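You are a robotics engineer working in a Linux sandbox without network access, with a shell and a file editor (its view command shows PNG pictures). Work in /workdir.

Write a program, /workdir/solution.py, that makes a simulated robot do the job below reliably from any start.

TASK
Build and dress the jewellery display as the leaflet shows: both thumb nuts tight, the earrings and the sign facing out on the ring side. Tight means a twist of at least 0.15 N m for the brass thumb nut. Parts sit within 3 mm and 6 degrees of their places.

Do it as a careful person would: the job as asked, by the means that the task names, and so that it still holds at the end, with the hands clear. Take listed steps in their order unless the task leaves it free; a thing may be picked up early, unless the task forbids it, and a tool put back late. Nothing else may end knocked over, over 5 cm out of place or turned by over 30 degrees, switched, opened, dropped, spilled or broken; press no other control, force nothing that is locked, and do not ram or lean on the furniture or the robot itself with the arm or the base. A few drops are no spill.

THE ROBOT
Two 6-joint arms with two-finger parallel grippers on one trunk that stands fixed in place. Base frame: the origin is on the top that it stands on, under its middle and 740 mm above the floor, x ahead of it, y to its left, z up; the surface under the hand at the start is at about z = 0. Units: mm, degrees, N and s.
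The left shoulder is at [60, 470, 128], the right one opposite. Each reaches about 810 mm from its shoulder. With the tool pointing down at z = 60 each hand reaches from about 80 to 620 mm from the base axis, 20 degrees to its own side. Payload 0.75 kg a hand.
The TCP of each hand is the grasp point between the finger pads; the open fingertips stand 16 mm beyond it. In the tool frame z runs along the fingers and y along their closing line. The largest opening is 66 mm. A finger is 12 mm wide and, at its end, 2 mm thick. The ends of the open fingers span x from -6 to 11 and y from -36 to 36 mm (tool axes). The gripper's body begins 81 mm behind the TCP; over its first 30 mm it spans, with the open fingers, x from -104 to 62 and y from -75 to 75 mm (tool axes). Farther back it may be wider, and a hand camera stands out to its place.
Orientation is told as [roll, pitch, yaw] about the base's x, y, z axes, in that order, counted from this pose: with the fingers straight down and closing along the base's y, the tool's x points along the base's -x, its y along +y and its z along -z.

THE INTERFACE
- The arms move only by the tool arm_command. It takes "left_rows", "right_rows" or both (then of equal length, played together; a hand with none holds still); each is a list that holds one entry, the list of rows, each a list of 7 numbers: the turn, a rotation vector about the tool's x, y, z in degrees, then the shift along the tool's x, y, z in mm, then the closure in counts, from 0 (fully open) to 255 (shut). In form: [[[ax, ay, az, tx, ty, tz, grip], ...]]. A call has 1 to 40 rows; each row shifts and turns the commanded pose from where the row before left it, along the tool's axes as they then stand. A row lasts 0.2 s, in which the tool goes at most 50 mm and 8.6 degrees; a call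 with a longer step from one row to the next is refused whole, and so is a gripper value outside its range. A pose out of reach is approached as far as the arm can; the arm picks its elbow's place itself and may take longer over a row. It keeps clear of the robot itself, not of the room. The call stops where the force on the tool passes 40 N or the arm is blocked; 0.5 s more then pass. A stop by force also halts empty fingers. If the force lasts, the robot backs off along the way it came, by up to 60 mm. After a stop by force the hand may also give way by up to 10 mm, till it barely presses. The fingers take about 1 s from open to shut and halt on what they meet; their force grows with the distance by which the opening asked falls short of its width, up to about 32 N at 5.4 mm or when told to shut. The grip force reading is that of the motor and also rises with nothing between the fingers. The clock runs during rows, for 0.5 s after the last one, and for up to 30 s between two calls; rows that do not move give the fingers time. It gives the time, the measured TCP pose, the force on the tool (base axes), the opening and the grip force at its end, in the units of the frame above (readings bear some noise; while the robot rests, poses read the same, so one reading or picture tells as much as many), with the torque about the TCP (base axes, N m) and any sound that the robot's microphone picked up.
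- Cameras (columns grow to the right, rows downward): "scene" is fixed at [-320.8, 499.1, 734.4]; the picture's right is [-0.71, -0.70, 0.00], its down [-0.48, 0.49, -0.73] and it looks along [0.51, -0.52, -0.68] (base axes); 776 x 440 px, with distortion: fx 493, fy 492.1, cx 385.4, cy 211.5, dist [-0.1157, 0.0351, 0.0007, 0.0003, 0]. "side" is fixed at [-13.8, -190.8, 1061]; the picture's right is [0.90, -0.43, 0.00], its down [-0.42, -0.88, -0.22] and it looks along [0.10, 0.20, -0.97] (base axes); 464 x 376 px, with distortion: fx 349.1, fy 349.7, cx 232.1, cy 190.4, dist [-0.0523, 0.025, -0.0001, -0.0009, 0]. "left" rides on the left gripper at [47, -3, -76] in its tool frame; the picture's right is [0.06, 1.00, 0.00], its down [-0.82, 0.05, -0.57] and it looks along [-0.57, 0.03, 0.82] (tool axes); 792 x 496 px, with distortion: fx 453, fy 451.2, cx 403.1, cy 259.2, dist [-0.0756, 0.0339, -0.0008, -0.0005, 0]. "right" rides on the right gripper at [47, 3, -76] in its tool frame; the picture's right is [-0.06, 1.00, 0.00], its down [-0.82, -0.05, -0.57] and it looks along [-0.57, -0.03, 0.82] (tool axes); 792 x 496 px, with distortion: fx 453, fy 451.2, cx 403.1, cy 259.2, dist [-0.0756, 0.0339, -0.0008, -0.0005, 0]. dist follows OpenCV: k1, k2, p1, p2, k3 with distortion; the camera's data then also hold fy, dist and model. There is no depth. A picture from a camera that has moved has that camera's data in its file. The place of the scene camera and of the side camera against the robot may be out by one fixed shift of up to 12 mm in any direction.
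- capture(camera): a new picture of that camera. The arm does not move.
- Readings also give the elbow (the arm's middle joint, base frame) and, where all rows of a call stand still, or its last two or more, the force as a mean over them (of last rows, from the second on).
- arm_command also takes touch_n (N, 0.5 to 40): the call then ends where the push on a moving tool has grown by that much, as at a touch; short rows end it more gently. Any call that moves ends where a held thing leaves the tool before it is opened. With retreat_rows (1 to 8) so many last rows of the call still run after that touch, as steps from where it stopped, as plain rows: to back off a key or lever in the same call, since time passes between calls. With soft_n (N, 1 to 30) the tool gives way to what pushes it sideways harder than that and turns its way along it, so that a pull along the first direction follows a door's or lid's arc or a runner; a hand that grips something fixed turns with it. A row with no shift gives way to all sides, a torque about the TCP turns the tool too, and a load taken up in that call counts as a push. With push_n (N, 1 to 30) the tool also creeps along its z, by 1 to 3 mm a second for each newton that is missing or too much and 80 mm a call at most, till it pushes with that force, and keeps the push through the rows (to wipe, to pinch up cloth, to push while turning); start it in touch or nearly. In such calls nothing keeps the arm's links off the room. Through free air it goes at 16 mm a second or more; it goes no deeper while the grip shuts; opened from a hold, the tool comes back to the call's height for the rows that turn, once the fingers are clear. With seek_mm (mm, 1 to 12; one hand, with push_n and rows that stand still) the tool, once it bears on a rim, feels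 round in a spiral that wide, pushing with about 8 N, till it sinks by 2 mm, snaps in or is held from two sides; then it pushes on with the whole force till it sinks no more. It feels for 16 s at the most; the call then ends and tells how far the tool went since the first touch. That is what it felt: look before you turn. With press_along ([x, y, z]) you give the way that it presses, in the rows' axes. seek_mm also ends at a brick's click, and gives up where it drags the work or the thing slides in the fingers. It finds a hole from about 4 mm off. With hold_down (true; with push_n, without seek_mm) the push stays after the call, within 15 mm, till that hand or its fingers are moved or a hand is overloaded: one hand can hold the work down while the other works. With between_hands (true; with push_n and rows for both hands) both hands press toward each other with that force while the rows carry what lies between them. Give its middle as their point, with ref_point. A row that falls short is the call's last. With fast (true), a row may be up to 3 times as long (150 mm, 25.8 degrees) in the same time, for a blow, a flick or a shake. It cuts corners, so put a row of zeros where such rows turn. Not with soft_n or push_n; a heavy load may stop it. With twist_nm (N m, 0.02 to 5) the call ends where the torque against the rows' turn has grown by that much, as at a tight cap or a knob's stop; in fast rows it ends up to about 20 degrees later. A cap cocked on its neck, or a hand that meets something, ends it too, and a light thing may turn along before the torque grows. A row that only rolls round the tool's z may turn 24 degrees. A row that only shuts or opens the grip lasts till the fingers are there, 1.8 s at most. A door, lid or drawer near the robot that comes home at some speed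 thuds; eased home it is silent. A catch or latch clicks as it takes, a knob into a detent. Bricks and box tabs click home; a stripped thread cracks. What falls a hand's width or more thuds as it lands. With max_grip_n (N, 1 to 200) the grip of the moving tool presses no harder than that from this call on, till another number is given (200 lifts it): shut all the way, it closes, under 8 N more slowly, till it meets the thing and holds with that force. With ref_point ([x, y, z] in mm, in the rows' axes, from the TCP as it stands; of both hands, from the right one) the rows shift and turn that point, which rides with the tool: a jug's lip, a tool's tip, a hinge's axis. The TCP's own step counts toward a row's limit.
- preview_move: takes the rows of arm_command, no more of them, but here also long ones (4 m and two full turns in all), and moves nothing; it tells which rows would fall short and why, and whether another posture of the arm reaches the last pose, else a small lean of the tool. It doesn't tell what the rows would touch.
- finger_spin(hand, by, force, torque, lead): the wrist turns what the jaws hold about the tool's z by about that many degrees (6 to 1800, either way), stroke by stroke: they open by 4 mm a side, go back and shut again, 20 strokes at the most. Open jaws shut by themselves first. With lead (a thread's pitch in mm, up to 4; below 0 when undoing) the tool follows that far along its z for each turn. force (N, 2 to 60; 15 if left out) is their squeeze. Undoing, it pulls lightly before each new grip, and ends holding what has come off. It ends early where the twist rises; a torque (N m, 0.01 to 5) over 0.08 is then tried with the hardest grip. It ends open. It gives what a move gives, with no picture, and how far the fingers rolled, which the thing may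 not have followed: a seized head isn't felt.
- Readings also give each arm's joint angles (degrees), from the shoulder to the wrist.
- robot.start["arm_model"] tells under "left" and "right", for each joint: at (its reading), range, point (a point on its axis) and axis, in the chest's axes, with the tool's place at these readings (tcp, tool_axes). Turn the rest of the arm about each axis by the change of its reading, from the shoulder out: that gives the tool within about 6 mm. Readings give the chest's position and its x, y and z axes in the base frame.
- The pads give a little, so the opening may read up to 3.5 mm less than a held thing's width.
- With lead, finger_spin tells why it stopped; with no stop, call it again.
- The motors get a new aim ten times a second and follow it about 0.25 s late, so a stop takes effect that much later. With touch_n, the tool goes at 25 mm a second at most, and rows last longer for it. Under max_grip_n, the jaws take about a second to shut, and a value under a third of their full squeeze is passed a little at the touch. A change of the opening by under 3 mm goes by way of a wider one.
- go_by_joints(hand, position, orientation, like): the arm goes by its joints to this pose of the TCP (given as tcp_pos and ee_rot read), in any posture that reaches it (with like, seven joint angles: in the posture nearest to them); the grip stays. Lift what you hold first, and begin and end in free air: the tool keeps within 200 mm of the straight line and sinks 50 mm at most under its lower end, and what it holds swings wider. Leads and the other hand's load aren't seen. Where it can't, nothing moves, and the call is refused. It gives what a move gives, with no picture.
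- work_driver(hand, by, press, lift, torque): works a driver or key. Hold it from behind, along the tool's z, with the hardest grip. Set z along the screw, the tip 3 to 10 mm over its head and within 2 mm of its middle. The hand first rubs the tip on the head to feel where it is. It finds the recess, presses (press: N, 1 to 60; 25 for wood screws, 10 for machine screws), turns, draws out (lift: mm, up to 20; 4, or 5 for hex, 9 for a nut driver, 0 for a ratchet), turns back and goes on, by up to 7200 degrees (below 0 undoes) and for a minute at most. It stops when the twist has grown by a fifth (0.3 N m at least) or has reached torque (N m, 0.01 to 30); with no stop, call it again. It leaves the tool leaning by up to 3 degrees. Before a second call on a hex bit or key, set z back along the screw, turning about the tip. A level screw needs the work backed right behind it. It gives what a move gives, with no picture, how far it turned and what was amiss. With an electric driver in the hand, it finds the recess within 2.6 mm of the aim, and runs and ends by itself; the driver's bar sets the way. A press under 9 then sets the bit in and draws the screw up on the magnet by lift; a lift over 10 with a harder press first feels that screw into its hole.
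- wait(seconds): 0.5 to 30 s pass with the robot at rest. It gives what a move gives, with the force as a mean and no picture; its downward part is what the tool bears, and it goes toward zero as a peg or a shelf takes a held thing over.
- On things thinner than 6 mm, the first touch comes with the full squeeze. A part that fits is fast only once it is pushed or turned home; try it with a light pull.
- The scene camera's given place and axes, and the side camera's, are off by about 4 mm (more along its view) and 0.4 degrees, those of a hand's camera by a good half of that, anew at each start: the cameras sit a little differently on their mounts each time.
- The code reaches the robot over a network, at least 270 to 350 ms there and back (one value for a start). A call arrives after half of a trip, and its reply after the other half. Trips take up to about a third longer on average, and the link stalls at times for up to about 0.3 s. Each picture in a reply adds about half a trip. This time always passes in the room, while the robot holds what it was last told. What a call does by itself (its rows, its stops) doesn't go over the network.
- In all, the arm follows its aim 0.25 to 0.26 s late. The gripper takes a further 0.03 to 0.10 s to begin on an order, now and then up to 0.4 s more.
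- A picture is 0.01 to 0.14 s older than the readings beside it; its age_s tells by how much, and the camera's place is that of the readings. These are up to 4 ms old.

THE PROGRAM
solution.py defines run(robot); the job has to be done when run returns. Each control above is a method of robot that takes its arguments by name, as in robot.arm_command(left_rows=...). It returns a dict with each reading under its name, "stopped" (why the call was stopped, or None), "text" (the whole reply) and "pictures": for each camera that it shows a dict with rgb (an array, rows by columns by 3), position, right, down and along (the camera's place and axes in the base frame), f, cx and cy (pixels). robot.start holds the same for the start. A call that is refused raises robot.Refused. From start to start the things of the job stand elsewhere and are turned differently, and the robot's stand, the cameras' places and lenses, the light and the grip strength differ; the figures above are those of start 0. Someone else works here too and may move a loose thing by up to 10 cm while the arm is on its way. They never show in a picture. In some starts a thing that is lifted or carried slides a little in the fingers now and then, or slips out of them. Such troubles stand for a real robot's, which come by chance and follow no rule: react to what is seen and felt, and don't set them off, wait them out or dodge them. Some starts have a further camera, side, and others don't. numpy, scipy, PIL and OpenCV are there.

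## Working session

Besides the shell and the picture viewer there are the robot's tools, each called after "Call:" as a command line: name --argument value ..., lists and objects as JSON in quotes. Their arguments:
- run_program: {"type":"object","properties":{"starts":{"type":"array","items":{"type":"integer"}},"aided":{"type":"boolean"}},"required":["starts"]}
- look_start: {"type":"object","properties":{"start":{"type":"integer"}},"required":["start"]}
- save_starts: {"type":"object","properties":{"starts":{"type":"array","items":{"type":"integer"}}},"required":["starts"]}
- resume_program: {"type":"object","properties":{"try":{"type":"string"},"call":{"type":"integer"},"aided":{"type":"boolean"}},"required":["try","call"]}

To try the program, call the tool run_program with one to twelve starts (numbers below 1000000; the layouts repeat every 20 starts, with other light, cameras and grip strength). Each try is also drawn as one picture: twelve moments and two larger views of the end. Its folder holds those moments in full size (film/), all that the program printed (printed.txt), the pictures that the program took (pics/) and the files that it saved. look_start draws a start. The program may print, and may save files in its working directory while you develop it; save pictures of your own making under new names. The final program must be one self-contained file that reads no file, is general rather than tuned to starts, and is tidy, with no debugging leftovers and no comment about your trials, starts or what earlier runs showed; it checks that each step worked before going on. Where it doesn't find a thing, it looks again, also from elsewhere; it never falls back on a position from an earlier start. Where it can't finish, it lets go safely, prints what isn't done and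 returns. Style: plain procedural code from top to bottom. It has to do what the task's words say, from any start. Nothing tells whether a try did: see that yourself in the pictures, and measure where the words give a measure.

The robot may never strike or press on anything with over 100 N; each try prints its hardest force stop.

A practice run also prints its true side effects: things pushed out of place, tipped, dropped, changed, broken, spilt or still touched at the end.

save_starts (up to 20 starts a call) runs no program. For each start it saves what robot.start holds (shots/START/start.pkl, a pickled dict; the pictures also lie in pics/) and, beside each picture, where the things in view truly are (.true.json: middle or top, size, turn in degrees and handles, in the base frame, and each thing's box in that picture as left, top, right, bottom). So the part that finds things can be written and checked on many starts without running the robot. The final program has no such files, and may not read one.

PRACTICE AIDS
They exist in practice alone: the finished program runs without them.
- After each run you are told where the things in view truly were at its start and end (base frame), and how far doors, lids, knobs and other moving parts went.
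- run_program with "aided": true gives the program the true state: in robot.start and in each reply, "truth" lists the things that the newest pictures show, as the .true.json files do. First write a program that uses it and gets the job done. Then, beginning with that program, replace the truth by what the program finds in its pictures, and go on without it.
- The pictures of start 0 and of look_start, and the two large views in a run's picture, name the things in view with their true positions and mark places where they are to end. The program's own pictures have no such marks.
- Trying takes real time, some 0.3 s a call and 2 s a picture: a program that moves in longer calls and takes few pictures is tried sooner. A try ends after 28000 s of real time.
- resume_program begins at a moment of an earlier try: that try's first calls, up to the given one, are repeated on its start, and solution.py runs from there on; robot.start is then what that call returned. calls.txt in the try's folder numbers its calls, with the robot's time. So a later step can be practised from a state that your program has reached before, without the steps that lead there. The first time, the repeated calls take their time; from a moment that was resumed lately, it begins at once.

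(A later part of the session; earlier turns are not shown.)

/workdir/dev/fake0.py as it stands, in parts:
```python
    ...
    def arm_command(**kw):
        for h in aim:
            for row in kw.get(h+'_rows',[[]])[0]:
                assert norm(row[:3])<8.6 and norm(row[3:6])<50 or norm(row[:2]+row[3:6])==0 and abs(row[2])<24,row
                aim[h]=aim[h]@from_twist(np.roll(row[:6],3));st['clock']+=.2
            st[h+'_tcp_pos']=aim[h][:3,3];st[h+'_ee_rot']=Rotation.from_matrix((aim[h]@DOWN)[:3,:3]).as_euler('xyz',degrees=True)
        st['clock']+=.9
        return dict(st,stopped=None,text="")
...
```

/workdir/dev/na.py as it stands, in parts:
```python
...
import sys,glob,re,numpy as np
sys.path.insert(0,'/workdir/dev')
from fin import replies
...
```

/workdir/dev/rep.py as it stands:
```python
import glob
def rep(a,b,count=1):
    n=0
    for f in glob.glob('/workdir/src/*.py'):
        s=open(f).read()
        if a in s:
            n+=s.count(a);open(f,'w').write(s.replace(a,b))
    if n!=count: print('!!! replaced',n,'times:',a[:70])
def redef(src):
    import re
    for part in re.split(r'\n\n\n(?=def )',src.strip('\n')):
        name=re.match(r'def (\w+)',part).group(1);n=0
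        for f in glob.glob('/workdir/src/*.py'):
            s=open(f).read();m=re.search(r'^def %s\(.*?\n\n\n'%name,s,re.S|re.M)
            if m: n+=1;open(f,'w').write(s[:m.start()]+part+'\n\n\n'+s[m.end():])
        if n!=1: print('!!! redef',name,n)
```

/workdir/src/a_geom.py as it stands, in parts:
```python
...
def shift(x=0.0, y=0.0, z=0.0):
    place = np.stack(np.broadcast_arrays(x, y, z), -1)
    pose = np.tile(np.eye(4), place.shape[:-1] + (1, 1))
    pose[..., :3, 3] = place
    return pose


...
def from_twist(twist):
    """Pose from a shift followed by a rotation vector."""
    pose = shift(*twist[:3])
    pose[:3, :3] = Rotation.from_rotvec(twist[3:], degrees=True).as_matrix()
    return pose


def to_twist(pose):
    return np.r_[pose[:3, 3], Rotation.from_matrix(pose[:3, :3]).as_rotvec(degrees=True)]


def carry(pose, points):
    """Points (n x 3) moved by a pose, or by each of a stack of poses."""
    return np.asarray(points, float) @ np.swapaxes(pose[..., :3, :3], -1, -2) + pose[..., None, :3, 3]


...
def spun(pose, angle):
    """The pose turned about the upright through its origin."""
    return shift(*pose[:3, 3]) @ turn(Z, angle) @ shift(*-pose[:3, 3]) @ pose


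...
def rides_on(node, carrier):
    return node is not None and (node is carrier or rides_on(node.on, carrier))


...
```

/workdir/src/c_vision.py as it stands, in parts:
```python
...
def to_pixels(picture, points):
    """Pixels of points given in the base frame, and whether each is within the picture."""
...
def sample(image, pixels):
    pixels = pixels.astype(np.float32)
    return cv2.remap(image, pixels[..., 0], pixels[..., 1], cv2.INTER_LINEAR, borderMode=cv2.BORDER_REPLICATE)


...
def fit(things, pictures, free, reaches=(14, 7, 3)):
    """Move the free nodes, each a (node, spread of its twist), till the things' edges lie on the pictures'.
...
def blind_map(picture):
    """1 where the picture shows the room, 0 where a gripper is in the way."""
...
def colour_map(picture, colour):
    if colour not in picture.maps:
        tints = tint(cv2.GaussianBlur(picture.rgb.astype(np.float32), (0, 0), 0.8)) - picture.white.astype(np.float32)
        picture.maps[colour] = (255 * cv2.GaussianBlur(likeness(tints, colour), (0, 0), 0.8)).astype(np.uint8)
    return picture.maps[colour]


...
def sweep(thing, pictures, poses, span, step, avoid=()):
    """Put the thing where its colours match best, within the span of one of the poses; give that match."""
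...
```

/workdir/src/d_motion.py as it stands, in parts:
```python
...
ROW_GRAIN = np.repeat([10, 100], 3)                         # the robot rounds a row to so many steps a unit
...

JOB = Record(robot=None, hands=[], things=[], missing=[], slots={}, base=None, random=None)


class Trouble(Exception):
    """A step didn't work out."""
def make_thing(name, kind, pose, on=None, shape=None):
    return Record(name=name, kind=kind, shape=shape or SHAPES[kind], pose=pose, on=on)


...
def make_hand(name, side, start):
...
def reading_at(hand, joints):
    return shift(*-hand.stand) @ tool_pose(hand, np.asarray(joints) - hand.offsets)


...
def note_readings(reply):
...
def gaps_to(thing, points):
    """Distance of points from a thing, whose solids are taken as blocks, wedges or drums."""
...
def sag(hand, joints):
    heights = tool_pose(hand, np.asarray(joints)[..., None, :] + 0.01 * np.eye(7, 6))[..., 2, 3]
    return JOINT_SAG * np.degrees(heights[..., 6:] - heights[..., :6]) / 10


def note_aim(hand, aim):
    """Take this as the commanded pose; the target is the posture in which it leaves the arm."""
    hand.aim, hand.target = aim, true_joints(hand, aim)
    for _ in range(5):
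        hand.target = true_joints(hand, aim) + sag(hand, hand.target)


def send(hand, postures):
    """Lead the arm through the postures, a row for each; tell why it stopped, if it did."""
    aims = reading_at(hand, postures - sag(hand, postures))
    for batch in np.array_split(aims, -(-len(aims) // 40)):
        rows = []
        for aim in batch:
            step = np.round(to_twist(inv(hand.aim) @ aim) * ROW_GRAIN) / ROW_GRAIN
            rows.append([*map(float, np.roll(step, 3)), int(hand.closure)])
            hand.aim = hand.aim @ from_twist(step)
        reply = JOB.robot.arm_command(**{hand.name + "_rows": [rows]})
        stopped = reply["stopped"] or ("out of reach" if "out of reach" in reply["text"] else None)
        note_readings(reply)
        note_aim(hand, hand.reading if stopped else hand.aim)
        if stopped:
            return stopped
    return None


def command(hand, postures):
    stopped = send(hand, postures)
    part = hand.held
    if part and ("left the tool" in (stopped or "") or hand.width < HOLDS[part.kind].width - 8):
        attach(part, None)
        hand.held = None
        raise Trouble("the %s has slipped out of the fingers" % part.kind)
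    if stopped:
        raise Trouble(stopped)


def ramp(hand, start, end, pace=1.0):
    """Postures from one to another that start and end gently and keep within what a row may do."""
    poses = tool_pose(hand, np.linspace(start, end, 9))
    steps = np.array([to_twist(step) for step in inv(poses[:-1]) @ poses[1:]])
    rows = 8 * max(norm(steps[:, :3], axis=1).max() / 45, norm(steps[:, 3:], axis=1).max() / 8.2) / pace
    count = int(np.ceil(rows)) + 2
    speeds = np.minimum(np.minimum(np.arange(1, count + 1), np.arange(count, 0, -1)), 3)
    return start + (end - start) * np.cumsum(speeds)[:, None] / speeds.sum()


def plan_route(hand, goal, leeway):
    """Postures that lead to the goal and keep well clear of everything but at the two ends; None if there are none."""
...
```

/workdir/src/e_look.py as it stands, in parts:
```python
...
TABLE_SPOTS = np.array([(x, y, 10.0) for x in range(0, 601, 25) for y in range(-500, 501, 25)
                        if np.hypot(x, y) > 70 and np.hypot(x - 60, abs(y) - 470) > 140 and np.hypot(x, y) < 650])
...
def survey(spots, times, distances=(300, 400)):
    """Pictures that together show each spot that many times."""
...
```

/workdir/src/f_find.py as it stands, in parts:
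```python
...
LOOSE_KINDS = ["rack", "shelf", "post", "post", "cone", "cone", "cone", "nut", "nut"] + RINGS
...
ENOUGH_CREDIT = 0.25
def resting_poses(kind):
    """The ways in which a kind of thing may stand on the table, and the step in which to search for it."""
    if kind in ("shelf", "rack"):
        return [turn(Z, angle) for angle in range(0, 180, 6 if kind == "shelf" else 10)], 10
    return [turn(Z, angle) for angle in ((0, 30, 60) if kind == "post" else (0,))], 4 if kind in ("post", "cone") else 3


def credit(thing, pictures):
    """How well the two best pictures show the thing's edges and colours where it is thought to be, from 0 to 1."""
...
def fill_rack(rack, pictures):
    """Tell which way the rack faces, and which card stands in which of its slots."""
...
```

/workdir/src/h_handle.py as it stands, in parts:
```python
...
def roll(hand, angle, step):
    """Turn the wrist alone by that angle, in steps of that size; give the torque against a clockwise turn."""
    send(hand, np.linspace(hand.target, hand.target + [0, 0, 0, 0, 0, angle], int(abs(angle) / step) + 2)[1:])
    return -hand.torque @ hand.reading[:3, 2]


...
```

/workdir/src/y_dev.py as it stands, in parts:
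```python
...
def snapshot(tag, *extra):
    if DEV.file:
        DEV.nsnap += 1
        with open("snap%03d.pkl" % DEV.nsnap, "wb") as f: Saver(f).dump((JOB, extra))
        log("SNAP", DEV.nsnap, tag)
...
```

```bash
cd /workdir && for r in 012 013 014; do echo $r; sed -E 's/ +/ /g; s/(^|[^0-9])0\./\1./g' runs/${r}_start2/log.txt | grep -v -E 'settle|measure|SNAP' | cut -c1-260 | tail -14; done; cat dev/x5.py | head -50
```

```text
012
 File "solution.py", line 1251, in run
 try: fn(Proxy(robot))
 ~~^^^^^^^^^^^^^^
 File "solution.py", line 1275, in run
 put(stone, Record(pose=shift(x, 0, 6), on=shelf, depth=10))
 ~~~^^^^^^^^^^^^^^^^^^^^^^^^^^^^^^^^^^^^^^^^^^^^^^^^^^^^^^^^
 File "solution.py", line 1262, in put
 pick_up(part, plan)
 ~~~~~~~^^^^^^^^^^^^
 File "solution.py", line 1116, in pick_up
 ~~~~~~^^^^^^^^^^^^^^^^^^^^^^^^^^^^^^^^^^^^^^^^^^^^^^^^^^^^^^
 raise Trouble(stopped)

1246.9 c109 p37 END cpu 11.15
013
1352.2 c145 p16 step [ 7.27 9.08 20.05] -89.27 [ 3. 2.9 -.5] T -.123 .10 22.30 [([305.0, -108.0, 130.0], 120.0, 2), ([288.0, 7.0, 13.0], -98.0, 0)]
1353.5 c146 p16 step [ 7.27 8.98 20.26] -87.61 [ 1.9 1.1 -2.3] T -.108 .10 22.70 [([305.0, -108.0, 130.0], 120.0, 2), ([288.0, 7.0, 13.0], -98.0, 0)]
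1354.7 c147 p16 step [ 7.27 8.98 20.55] -86.19 [ 2.9 1.8 -2.1] T -.112 .10 21.90 [([305.0, -108.0, 130.0], 121.0, 2), ([288.0, 7.0, 13.0], -98.0, 0)]
1356.0 c148 p16 step [ 7.39 8.79 20.77] -84.43 [ 1. .6 -2.7] T -.146 .10 22.30 [([305.0, -108.0, 130.0], 121.0, 2), ([288.0, 7.0, 13.0], -98.0, 0)]
1357.2 c149 p16 step [ 7.41 8.49 20.78] -83.25 [ .1 -3.3 -3.9] T -.078 .10 22.40 [([305.0, -108.0, 130.0], 121.0, 2), ([288.0, 7.0, 13.0], -98.0, 0)]
1358.5 c150 p16 step [ 7.58 8.81 21.07] -81.73 [-.2 -2.3 -3.3] T -.118 .10 22.70 [([305.0, -109.0, 130.0], 121.0, 1), ([288.0, 7.0, 13.0], -98.0, 0)]
1359.7 c151 p16 step [ 7.49 8.7 21.28] -80.25 [-.3 -2.1 -3.3] T -.100 .10 22.50 [([305.0, -108.0, 130.0], 121.0, 1), ([288.0, 7.0, 13.0], -98.0, 0)]
1361.0 c152 p16 step [ 7.26 8.88 21.38] -78.79 [-.3 -2.3 -2.4] T -.119 .10 22.40 [([305.0, -108.0, 130.0], 121.0, 1), ([288.0, 7.0, 13.0], -98.0, 0)]
1362.2 c153 p16 step [ 7.06 8.96 21.47] -77.06 [ 1.3 . -.7] T -.075 .10 22.80 [([305.0, -108.0, 130.0], 121.0, 1), ([288.0, 7.0, 13.0], -98.0, 0)]
1363.5 c154 p16 relaxed [ 9.26 6.77 21.9 ] -77.10 [ .5 -.4 -3. ] T .013 .10 22.50 [([304.0, -108.0, 130.0], 121.0, 2), ([288.0, 7.0, 13.0], -98.0, 0)]
1367.2 c158 p18 placed nut 7 [-.3 .6 -3.98 -1.55 -.03 -.07]
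1367.2 c158 p18 TRUTH brass thumb nut [-112.21 36.74 129. ] -154.00 {'tilt': 0, 'foot_top_z': [121.0, 138.0]}
1367.2 c158 p18 TRUTH brass thumb nut [112.09 35.95 129. ] -141.00 {'tilt': 0, 'foot_top_z': [121.0, 138.0]}
1367.2 c158 p18 END cpu 7.12
014
1129.6 c29 p1 step [341.9 112.9 146.1] -128.90 [-.1 -1.3 1.2] T -.262 23.40 30.80 [([340.0, 114.0, 130.0], 105.0, 1)] [ -97. -100. 82.]
1131.5 c30 p1 step [341.9 112.9 146.1] -131.70 [-.6 -.4 -.5] T -.282 23.40 31.10 [([340.0, 114.0, 130.0], 103.0, 1)] [ -97. -100. 83.]
1133.3 c31 p1 step [341.8 113. 146.2] -134.50 [-.9 1.2 .3] T -.335 23.40 30.30 [([340.0, 114.0, 130.0], 101.0, 1)] [ -97. -100. 83.]
1135.1 c32 p1 step [341.6 113. 146.2] -137.70 [-1. 1.1 .6] T -.343 23.40 30.90 [([340.0, 115.0, 129.0], 98.0, 1)] [ -97. -100. 83.]
1137.0 c33 p1 step [341.4 113. 146.2] -140.50 [-4.2 2.9 .5] T -.363 23.70 30.90 [([339.0, 115.0, 129.0], 96.0, 1)] [ -97. -100. 83.]
1138.8 c34 p1 step [341.9 112.9 146.1] -143.40 [ .3 -1.9 .7] T -.372 23.70 30.40 [([340.0, 115.0, 129.0], 95.0, 1)] [ -97. -100. 83.]
1140.7 c35 p1 step [341.7 112.9 146.1] -146.60 [-1.2 .7 -.5] T -.351 23.70 31.20 [([339.0, 115.0, 129.0], 94.0, 1)] [ -97. -100. 83.]
1142.6 c36 p1 step [341.6 112.8 146.1] -149.40 [-.8 .9 .6] T -.361 23.80 31.30 [([339.0, 115.0, 129.0], 93.0, 0)] [ -97. -100. 83.]
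1144.4 c37 p1 step [341.6 112.7 146.1] -152.60 [ .6 -2.3 .4] T -.258 23.80 30.90 [([338.0, 115.0, 129.0], 94.0, 0)] [ -97. -100. 83.]
1146.2 c38 p1 step [341.9 112.5 146.3] -156.20 [-3.2 5. -3.5] T -.006 .10 25.40 [([327.0, 121.0, 130.0], 96.0, 6)] [-97. -97. 83.]
1148.7 c39 p1 still [342.4 112.7 146.5] -156.20 [-2.5 4.3 -3.1] T .013 .10 25.20 [([327.0, 121.0, 130.0], 96.0, 6)] [-97. -97. 83.]
1151.1 c40 p1 still [342.6 112.6 146.7] -156.20 [-2.2 4.4 -2.1] T .003 .10 25.40 [([328.0, 121.0, 130.0], 96.0, 6)] [-97. -97. 83.]
1153.5 c41 p1 still [342.8 112.5 146.9] -156.20 [-1.2 3.1 -2.2] T .015 .10 26.10 [([328.0, 121.0, 130.0], 96.0, 6)] [-97. -97. 83.]
1153.5 c41 p1 END cpu .71
def run(robot):
    name = "left"
    def report(tag):
        r = DEV.reply
        T = [t for t in r["truth"] if "nut" in t["name"] and norm(np.array(t["centre"]) - r[name + "_tcp_pos"]) < 50]
        B = [t for t in r["truth"] if t["name"] in ("display base", "square post")]
        tq = np.array(r[name + "_wrist_torque"]) @ read_pose(name, r)[:3, 2]
        log(tag, r[name + "_tcp_pos"], r[name + "_joint angles"][6], r[name + "_wrist_force"], "T %.3f" % tq, r[name + "_width"], r[name + "_gripper_force"],
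            str([(t["centre"], t["yaw"], t["tilt"]) for t in T]), [t["yaw"] for t in B])
        return -tq
    def go(rows, **kw):
        return robot.arm_command(**{name + "_rows": [[[0, 0, a, 0, 0, 0, 255] for a in rows]]}, **kw)
    robot.capture(camera="scene")
    go([0], max_grip_n=200); report("shut")
    go([8] * 20 + [0] * 3); report("stroke")
    for k in range(3):
        go([0] * 8); report("still")
    go([8] * 8 + [0] * 3); report("stroke")
    for k in range(40):
        r = go([1.5, 1.5, 0, 0, 0])
        if report("step") > 0.62 or r["stopped"]: break
    for k in range(3):
        go([0] * 8); report("still")
```

```bash
cd /workdir && cp -r src /tmp/src_019 && cat > /tmp/e.py <<'EOF'
import sys;sys.path.insert(0,'/workdir/dev')
from rep import *
rep('''JOB = Record(robot=None, hands=[], things=[], missing=[], slots={}, base=None, random=None)
''','''JOB = Record()                                              # what is known of the robot and the things; see set_up
''')
redef('''
def send(hand, postures):
    """Lead the arm through the postures, a row for each; tell why it stopped, if it did."""
    poses = reading_at(hand, postures - sag(hand, postures))
    for batch in np.array_split(poses, -(-len(poses) // 40)):
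        rows, aim = [], hand.aim
        for pose in batch:
            step = np.round(to_twist(inv(aim) @ pose) * ROW_GRAIN) / ROW_GRAIN
            rows.append([*map(float, np.roll(step, 3)), int(hand.closure)])
            aim = aim @ from_twist(step)
        reply = JOB.robot.arm_command(**{hand.name + "_rows": [rows]})
        stopped = reply["stopped"] or ("out of reach" if "out of reach" in reply["text"] else None)
        note_readings(reply)
        note_aim(hand, hand.reading if stopped else aim)
        if stopped:
            return stopped
    return None


def set_up(robot):
    JOB.robot, JOB.random, JOB.troubles = robot, np.random.default_rng(1), 0
    JOB.hands = [make_hand("left", 1, robot.start), make_hand("right", -1, robot.start)]
    JOB.things = [make_thing("pole", "pole", np.eye(4))]
    JOB.things += [make_thing(h.name + " foot", "arm foot", shift(*h.shoulder[:2])) for h in JOB.hands]
    JOB.base = make_thing("base", "base", shift(360))       # the search for it begins straight ahead
    JOB.missing = [make_thing("%s %d" % (kind, k), kind, None) for k, kind in enumerate(LOOSE_KINDS)]
    JOB.slots = {}                  # for each kind of card, the slots that it fits
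    JOB.doubtful = None             # the part that was last handled, till it is seen where it should be
    note_readings(robot.start)


def search(thing, pictures):
    """Put the thing at its likeliest place on the table, away from the other things; tell if it is there."""
    poses, step = resting_poses(thing)
    spots = TABLE_SPOTS * [1, 1, 0] + [0, 0, thing.shape.boxes[0, :, 2].mean() if thing.pose is None else 10]
    votes = np.zeros(len(spots))
    for picture in pictures:
        pixels, seen = to_pixels(picture, spots[None])
        nearby = cv2.dilate(colour_map(picture, thing.shape.colour[0]), np.ones((51, 51), np.uint8))
        votes += (seen * sample(blind_map(picture), pixels) * ((sample(nearby, pixels) > 128) - 0.4))[0]
    tiles = np.unique(np.round(spots[votes > 0, :2] / (14 * step)), axis=0) * 14 * step
    others = [other for other in JOB.things if not rides_on(other, thing)]
    guesses = [make_thing(thing.name, thing.kind, None) for _ in tiles]
    for guess, tile in zip(guesses, tiles):
        guess.match = sweep(guess, pictures, shift(*tile) @ poses, 7 * step, step, others)
    for guess in sorted(guesses, key=lambda g: -g.match)[:8]:
        sweep(guess, pictures, spun(guess.pose, [-3, -1, 1, 3]), 3 * step, step / 3, others)
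        fit([guess], pictures, [(guess, on_table(guess))])
        middle = carry(guess.pose, [guess.shape.middle]) * [1, 1, 0.2]
        if min(gaps_to(other, middle)[0] for other in others) > 5 and credit(guess, pictures) > ENOUGH_CREDIT:
            thing.pose, thing.on = guess.pose, None
            return True
    return False


def take_stock():
    """Survey the table till all things are found, where they were or elsewhere. Large ones are always sought anew."""
    pictures = survey(TABLE_SPOTS, 2)
    for thing in [t for t in JOB.things if t is JOB.doubtful or t.on is None and t.kind in LARGE_KINDS + LOOSE_KINDS]:
        if thing.on is None:
            fit([thing], pictures, [(thing, on_table(thing))])
        if thing.kind in LARGE_KINDS or credit(thing, pictures) < ENOUGH_CREDIT:
            lose(thing)
    JOB.doubtful = None
    for attempt in range(3):
        pictures += survey(TABLE_SPOTS, 2) if attempt else []
        for thing in sorted(JOB.missing, key=lambda one: -one.shape.radius):
            if search(thing, pictures):
                JOB.missing.remove(thing)
                JOB.things.append(thing)
                if thing.kind == "rack" and not JOB.slots:
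                    fill_rack(thing, pictures)
        snapshot("found", pictures)
        if not JOB.missing:
            return pictures
    raise Trouble("not found: " + ", ".join(thing.kind for thing in JOB.missing))
''')
EOF
python /tmp/e.py; sed -n 1,30p src/f_find.py >/dev/null; grep -h ' placed ' runs/019*/log.txt | python -c "
import sys,re,numpy as np
from collections import defaultdict
D=defaultdict(list)
for l in sys.stdin: D[l.split()[4]].append(np.array(re.search(r'\[(.*?)\]',l).group(1).split(),float))
np.set_printoptions(precision=1,suppress=True)
for k,v in D.items(): v=np.array(v);print(k,len(v),np.abs(v[np.abs(v[:,0])<50]).max(0))
"; grep -h credit runs/019*/log.txt | python -c "
import sys,re,numpy as np
from collections import defaultdict
D=defaultdict(list)
for l in sys.stdin: D[l.split()[4]].append(np.array(re.findall(r'\[(.*?)\]',l)[1].split(),float)[-2:].mean())
np.set_printoptions(precision=2,suppress=True,linewidth=200)
for k,v in D.items(): print(k,len(v),np.sort(v)[:12],np.median(v))
"; grep -E 'credit|survey' runs/019_start24/log.txt | sed -E 's/ +/ /g' | cut -c1-150 | head -30
```

```text
cone 36 [1.2 0.5 2.  0.8 0.6 0.4]
jade 12 [1.3 0.9 0.9 1.6 1.6 0.2]
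amber 12 [1.2 1.  1.1 1.  1.3 0.1]
amethyst 12 [1.2 1.2 0.7 0.9 0.9 0.2]
sign 12 [1.3 0.8 0.6 0.5 1.6 0.3]
post 24 [1.1 0.9 1.8 0.6 0.7 1.3]
shelf 12 [0.5 0.8 2.2 0.9 0.6 0.2]
nut 27 [0.6 1.1 2.  2.9 2.2 0.4]
turquoise 17 [1.3 2.  2.2 8.  0.9 0.8]
carnelian 12 [1.2 1.5 1.8 7.4 2.  0.3]
lapis 13 [1.  1.3 1.6 7.1 0.8 0.3]
rack 19 [0.31 0.32 0.4  0.47 0.47 0.47 0.53 0.54 0.55 0.55 0.56 0.57] 0.5549999999999999
shelf 19 [0.   0.01 0.55 0.65 0.67 0.67 0.67 0.68 0.69 0.69 0.71 0.71] 0.695
post 30 [0.28 0.31 0.37 0.38 0.4  0.41 0.42 0.42 0.42 0.42 0.43 0.44] 0.45499999999999996
cone 42 [0.04 0.04 0.1  0.23 0.31 0.33 0.35 0.38 0.39 0.4  0.41 0.41] 0.47
nut 37 [0.   0.34 0.34 0.36 0.37 0.38 0.38 0.39 0.39 0.41 0.41 0.42] 0.45999999999999996
jade 15 [0.   0.57 0.6  0.61 0.62 0.66 0.67 0.69 0.7  0.7  0.71 0.71] 0.69
amber 16 [0.   0.51 0.6  0.62 0.64 0.64 0.65 0.66 0.68 0.69 0.69 0.69] 0.665
amethyst 15 [0.67 0.68 0.7  0.7  0.7  0.71 0.71 0.71 0.72 0.72 0.72 0.72] 0.715
 121.2 c44 p20 survey 18 [794 29 1]
 203.0 c81 p38 credit rack 0 [ 287.34 -348.39] [0. 0.11 0.19 0.29 0.4 0.41 0.45 0.5 ] 0.00
 203.0 c81 p38 credit shelf 1 [ 223.91 -100.5 ] [0. 0.26 0.44 0.52 0.6 0.7 ] 0.00
 203.0 c81 p38 credit post 2 [503.48 184.09] [0. 0.22 0.28 0.4 0.43] 0.00
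 203.0 c81 p38 credit post 3 [ 393.51 -291. ] [0. 0.13 0.22 0.3 0.3 0.34 0.4 ] 0.00
 203.0 c81 p38 credit cone 4 [371.84 370.88] [0. 0.16 0.26 0.32 0.32 0.44] 0.00
 203.0 c81 p38 credit cone 5 [490.55 61.24] [0. 0.11 0.17 0.28 0.35 0.48] 0.00
 203.0 c81 p38 credit cone 6 [150.89 -7.38] [0. 0.18 0.2 0.26] 0.00
 203.0 c81 p38 credit cone 6 [541.93 186.58] [0. 0. 0. 0.01 0.08] 0.75
 203.0 c81 p38 credit cone 6 [ 289.39 -146.36] [0. 0. 0. 0. 0.02 0.05 0.08 0.11] 0.00
 203.0 c81 p38 credit cone 6 [134.87 265.91] [0. 0.01 0.02 0.02 0.02 0.03 0.04] 0.17
 203.0 c81 p38 credit nut 7 [432.66 134.88] [0. 0.3 0.4 0.45 0.46 0.5 ] 0.00
 203.0 c81 p38 credit nut 8 [ 289.47 -145.88] [0. 0.01 0.06 0.1 0.22 0.32 0.32 0.36] 0.00
 203.0 c81 p38 credit jade 9 [217.38 83.47] [0. 0.34 0.52 0.58 0.6 0.72 0.72] 1.00
 203.0 c81 p38 credit amber 10 [136.8 265.73] [0. 0.29 0.44 0.53 0.69 0.69 0.7 ] 1.00
 203.0 c81 p38 credit amethyst 11 [437.82 189. ] [0. 0.5 0.57 0.71 0.71 0.73] 0.80
 203.0 c81 p38 survey 18 [797 27]
 311.5 c118 p56 credit rack 0 [ 287.09 -348.54] [0. 0.19 0.26 0.38 0.51 0.59] 0.00
 311.5 c118 p56 credit shelf 1 [223.97 -99.95] [0. 0.25 0.5 0.6 0.73] 0.00
 311.5 c118 p56 credit post 2 [502.67 184.35] [0. 0.17 0.42 0.44 0.46] 0.00
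 311.5 c118 p56 credit post 3 [ 393.98 -290.64] [0. 0.31 0.31] 0.00
 311.5 c118 p56 credit cone 4 [371.49 370.85] [0. 0.16 0.17 0.25 0.27 0.31 0.32 0.39] 0.00
 311.5 c118 p56 credit cone 5 [490.61 60.63] [0. 0.05 0.12 0.28 0.38] 0.00
 311.5 c118 p56 credit nut 7 [432.17 134.86] [0. 0.37 0.37 0.43 0.51] 0.00
 311.5 c118 p56 credit nut 8 [ 289.91 -147.04] [0. 0.04 0.12 0.38 0.39] 0.00
 311.5 c118 p56 credit jade 9 [217.72 84.32] [0. 0.48 0.53 0.53 0.55 0.59 0.66 0.66] 0.86
 311.5 c118 p56 credit amber 10 [136.03 265.8 ] [0. 0.05 0.25 0.47 0.5 0.53 0.54 0.73] 0.86
 311.5 c118 p56 credit amethyst 11 [437.43 188.7 ] [0. 0.51 0.63 0.71 0.73] 1.00
 311.5 c118 p56 credit cone 6 [150.89 -9.48] [0. 0.2 0.21 0.25 0.34 0.37 0.44] 0.00
```

```bash
cd /workdir && diff -r /tmp/src_019 src | grep -c . && grep -n -E 'def (send|set_up|search|take_stock|lose|on_table|resting_poses|reach_for|stand_upright|draw_away)\b' src/*.py && grep -n 'LARGE_KINDS' src/*.py
```

```text
88
src/d_motion.py:191:def send(hand, postures):
src/e_look.py:210:def set_up(robot):
src/f_find.py:19:def resting_poses(kind):
src/f_find.py:42:def search(thing, pictures):
src/f_find.py:89:def take_stock():
src/h_handle.py:54:def reach_for(part, way):
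src/h_handle.py:72:def draw_away(part, way):
src/h_handle.py:208:def stand_upright(card):
src/f_find.py:92:    for thing in [t for t in JOB.things if t is JOB.doubtful or t.on is None and t.kind in LARGE_KINDS + LOOSE_KINDS]:
src/f_find.py:95:        if thing.kind in LARGE_KINDS or credit(thing, pictures) < ENOUGH_CREDIT:
```

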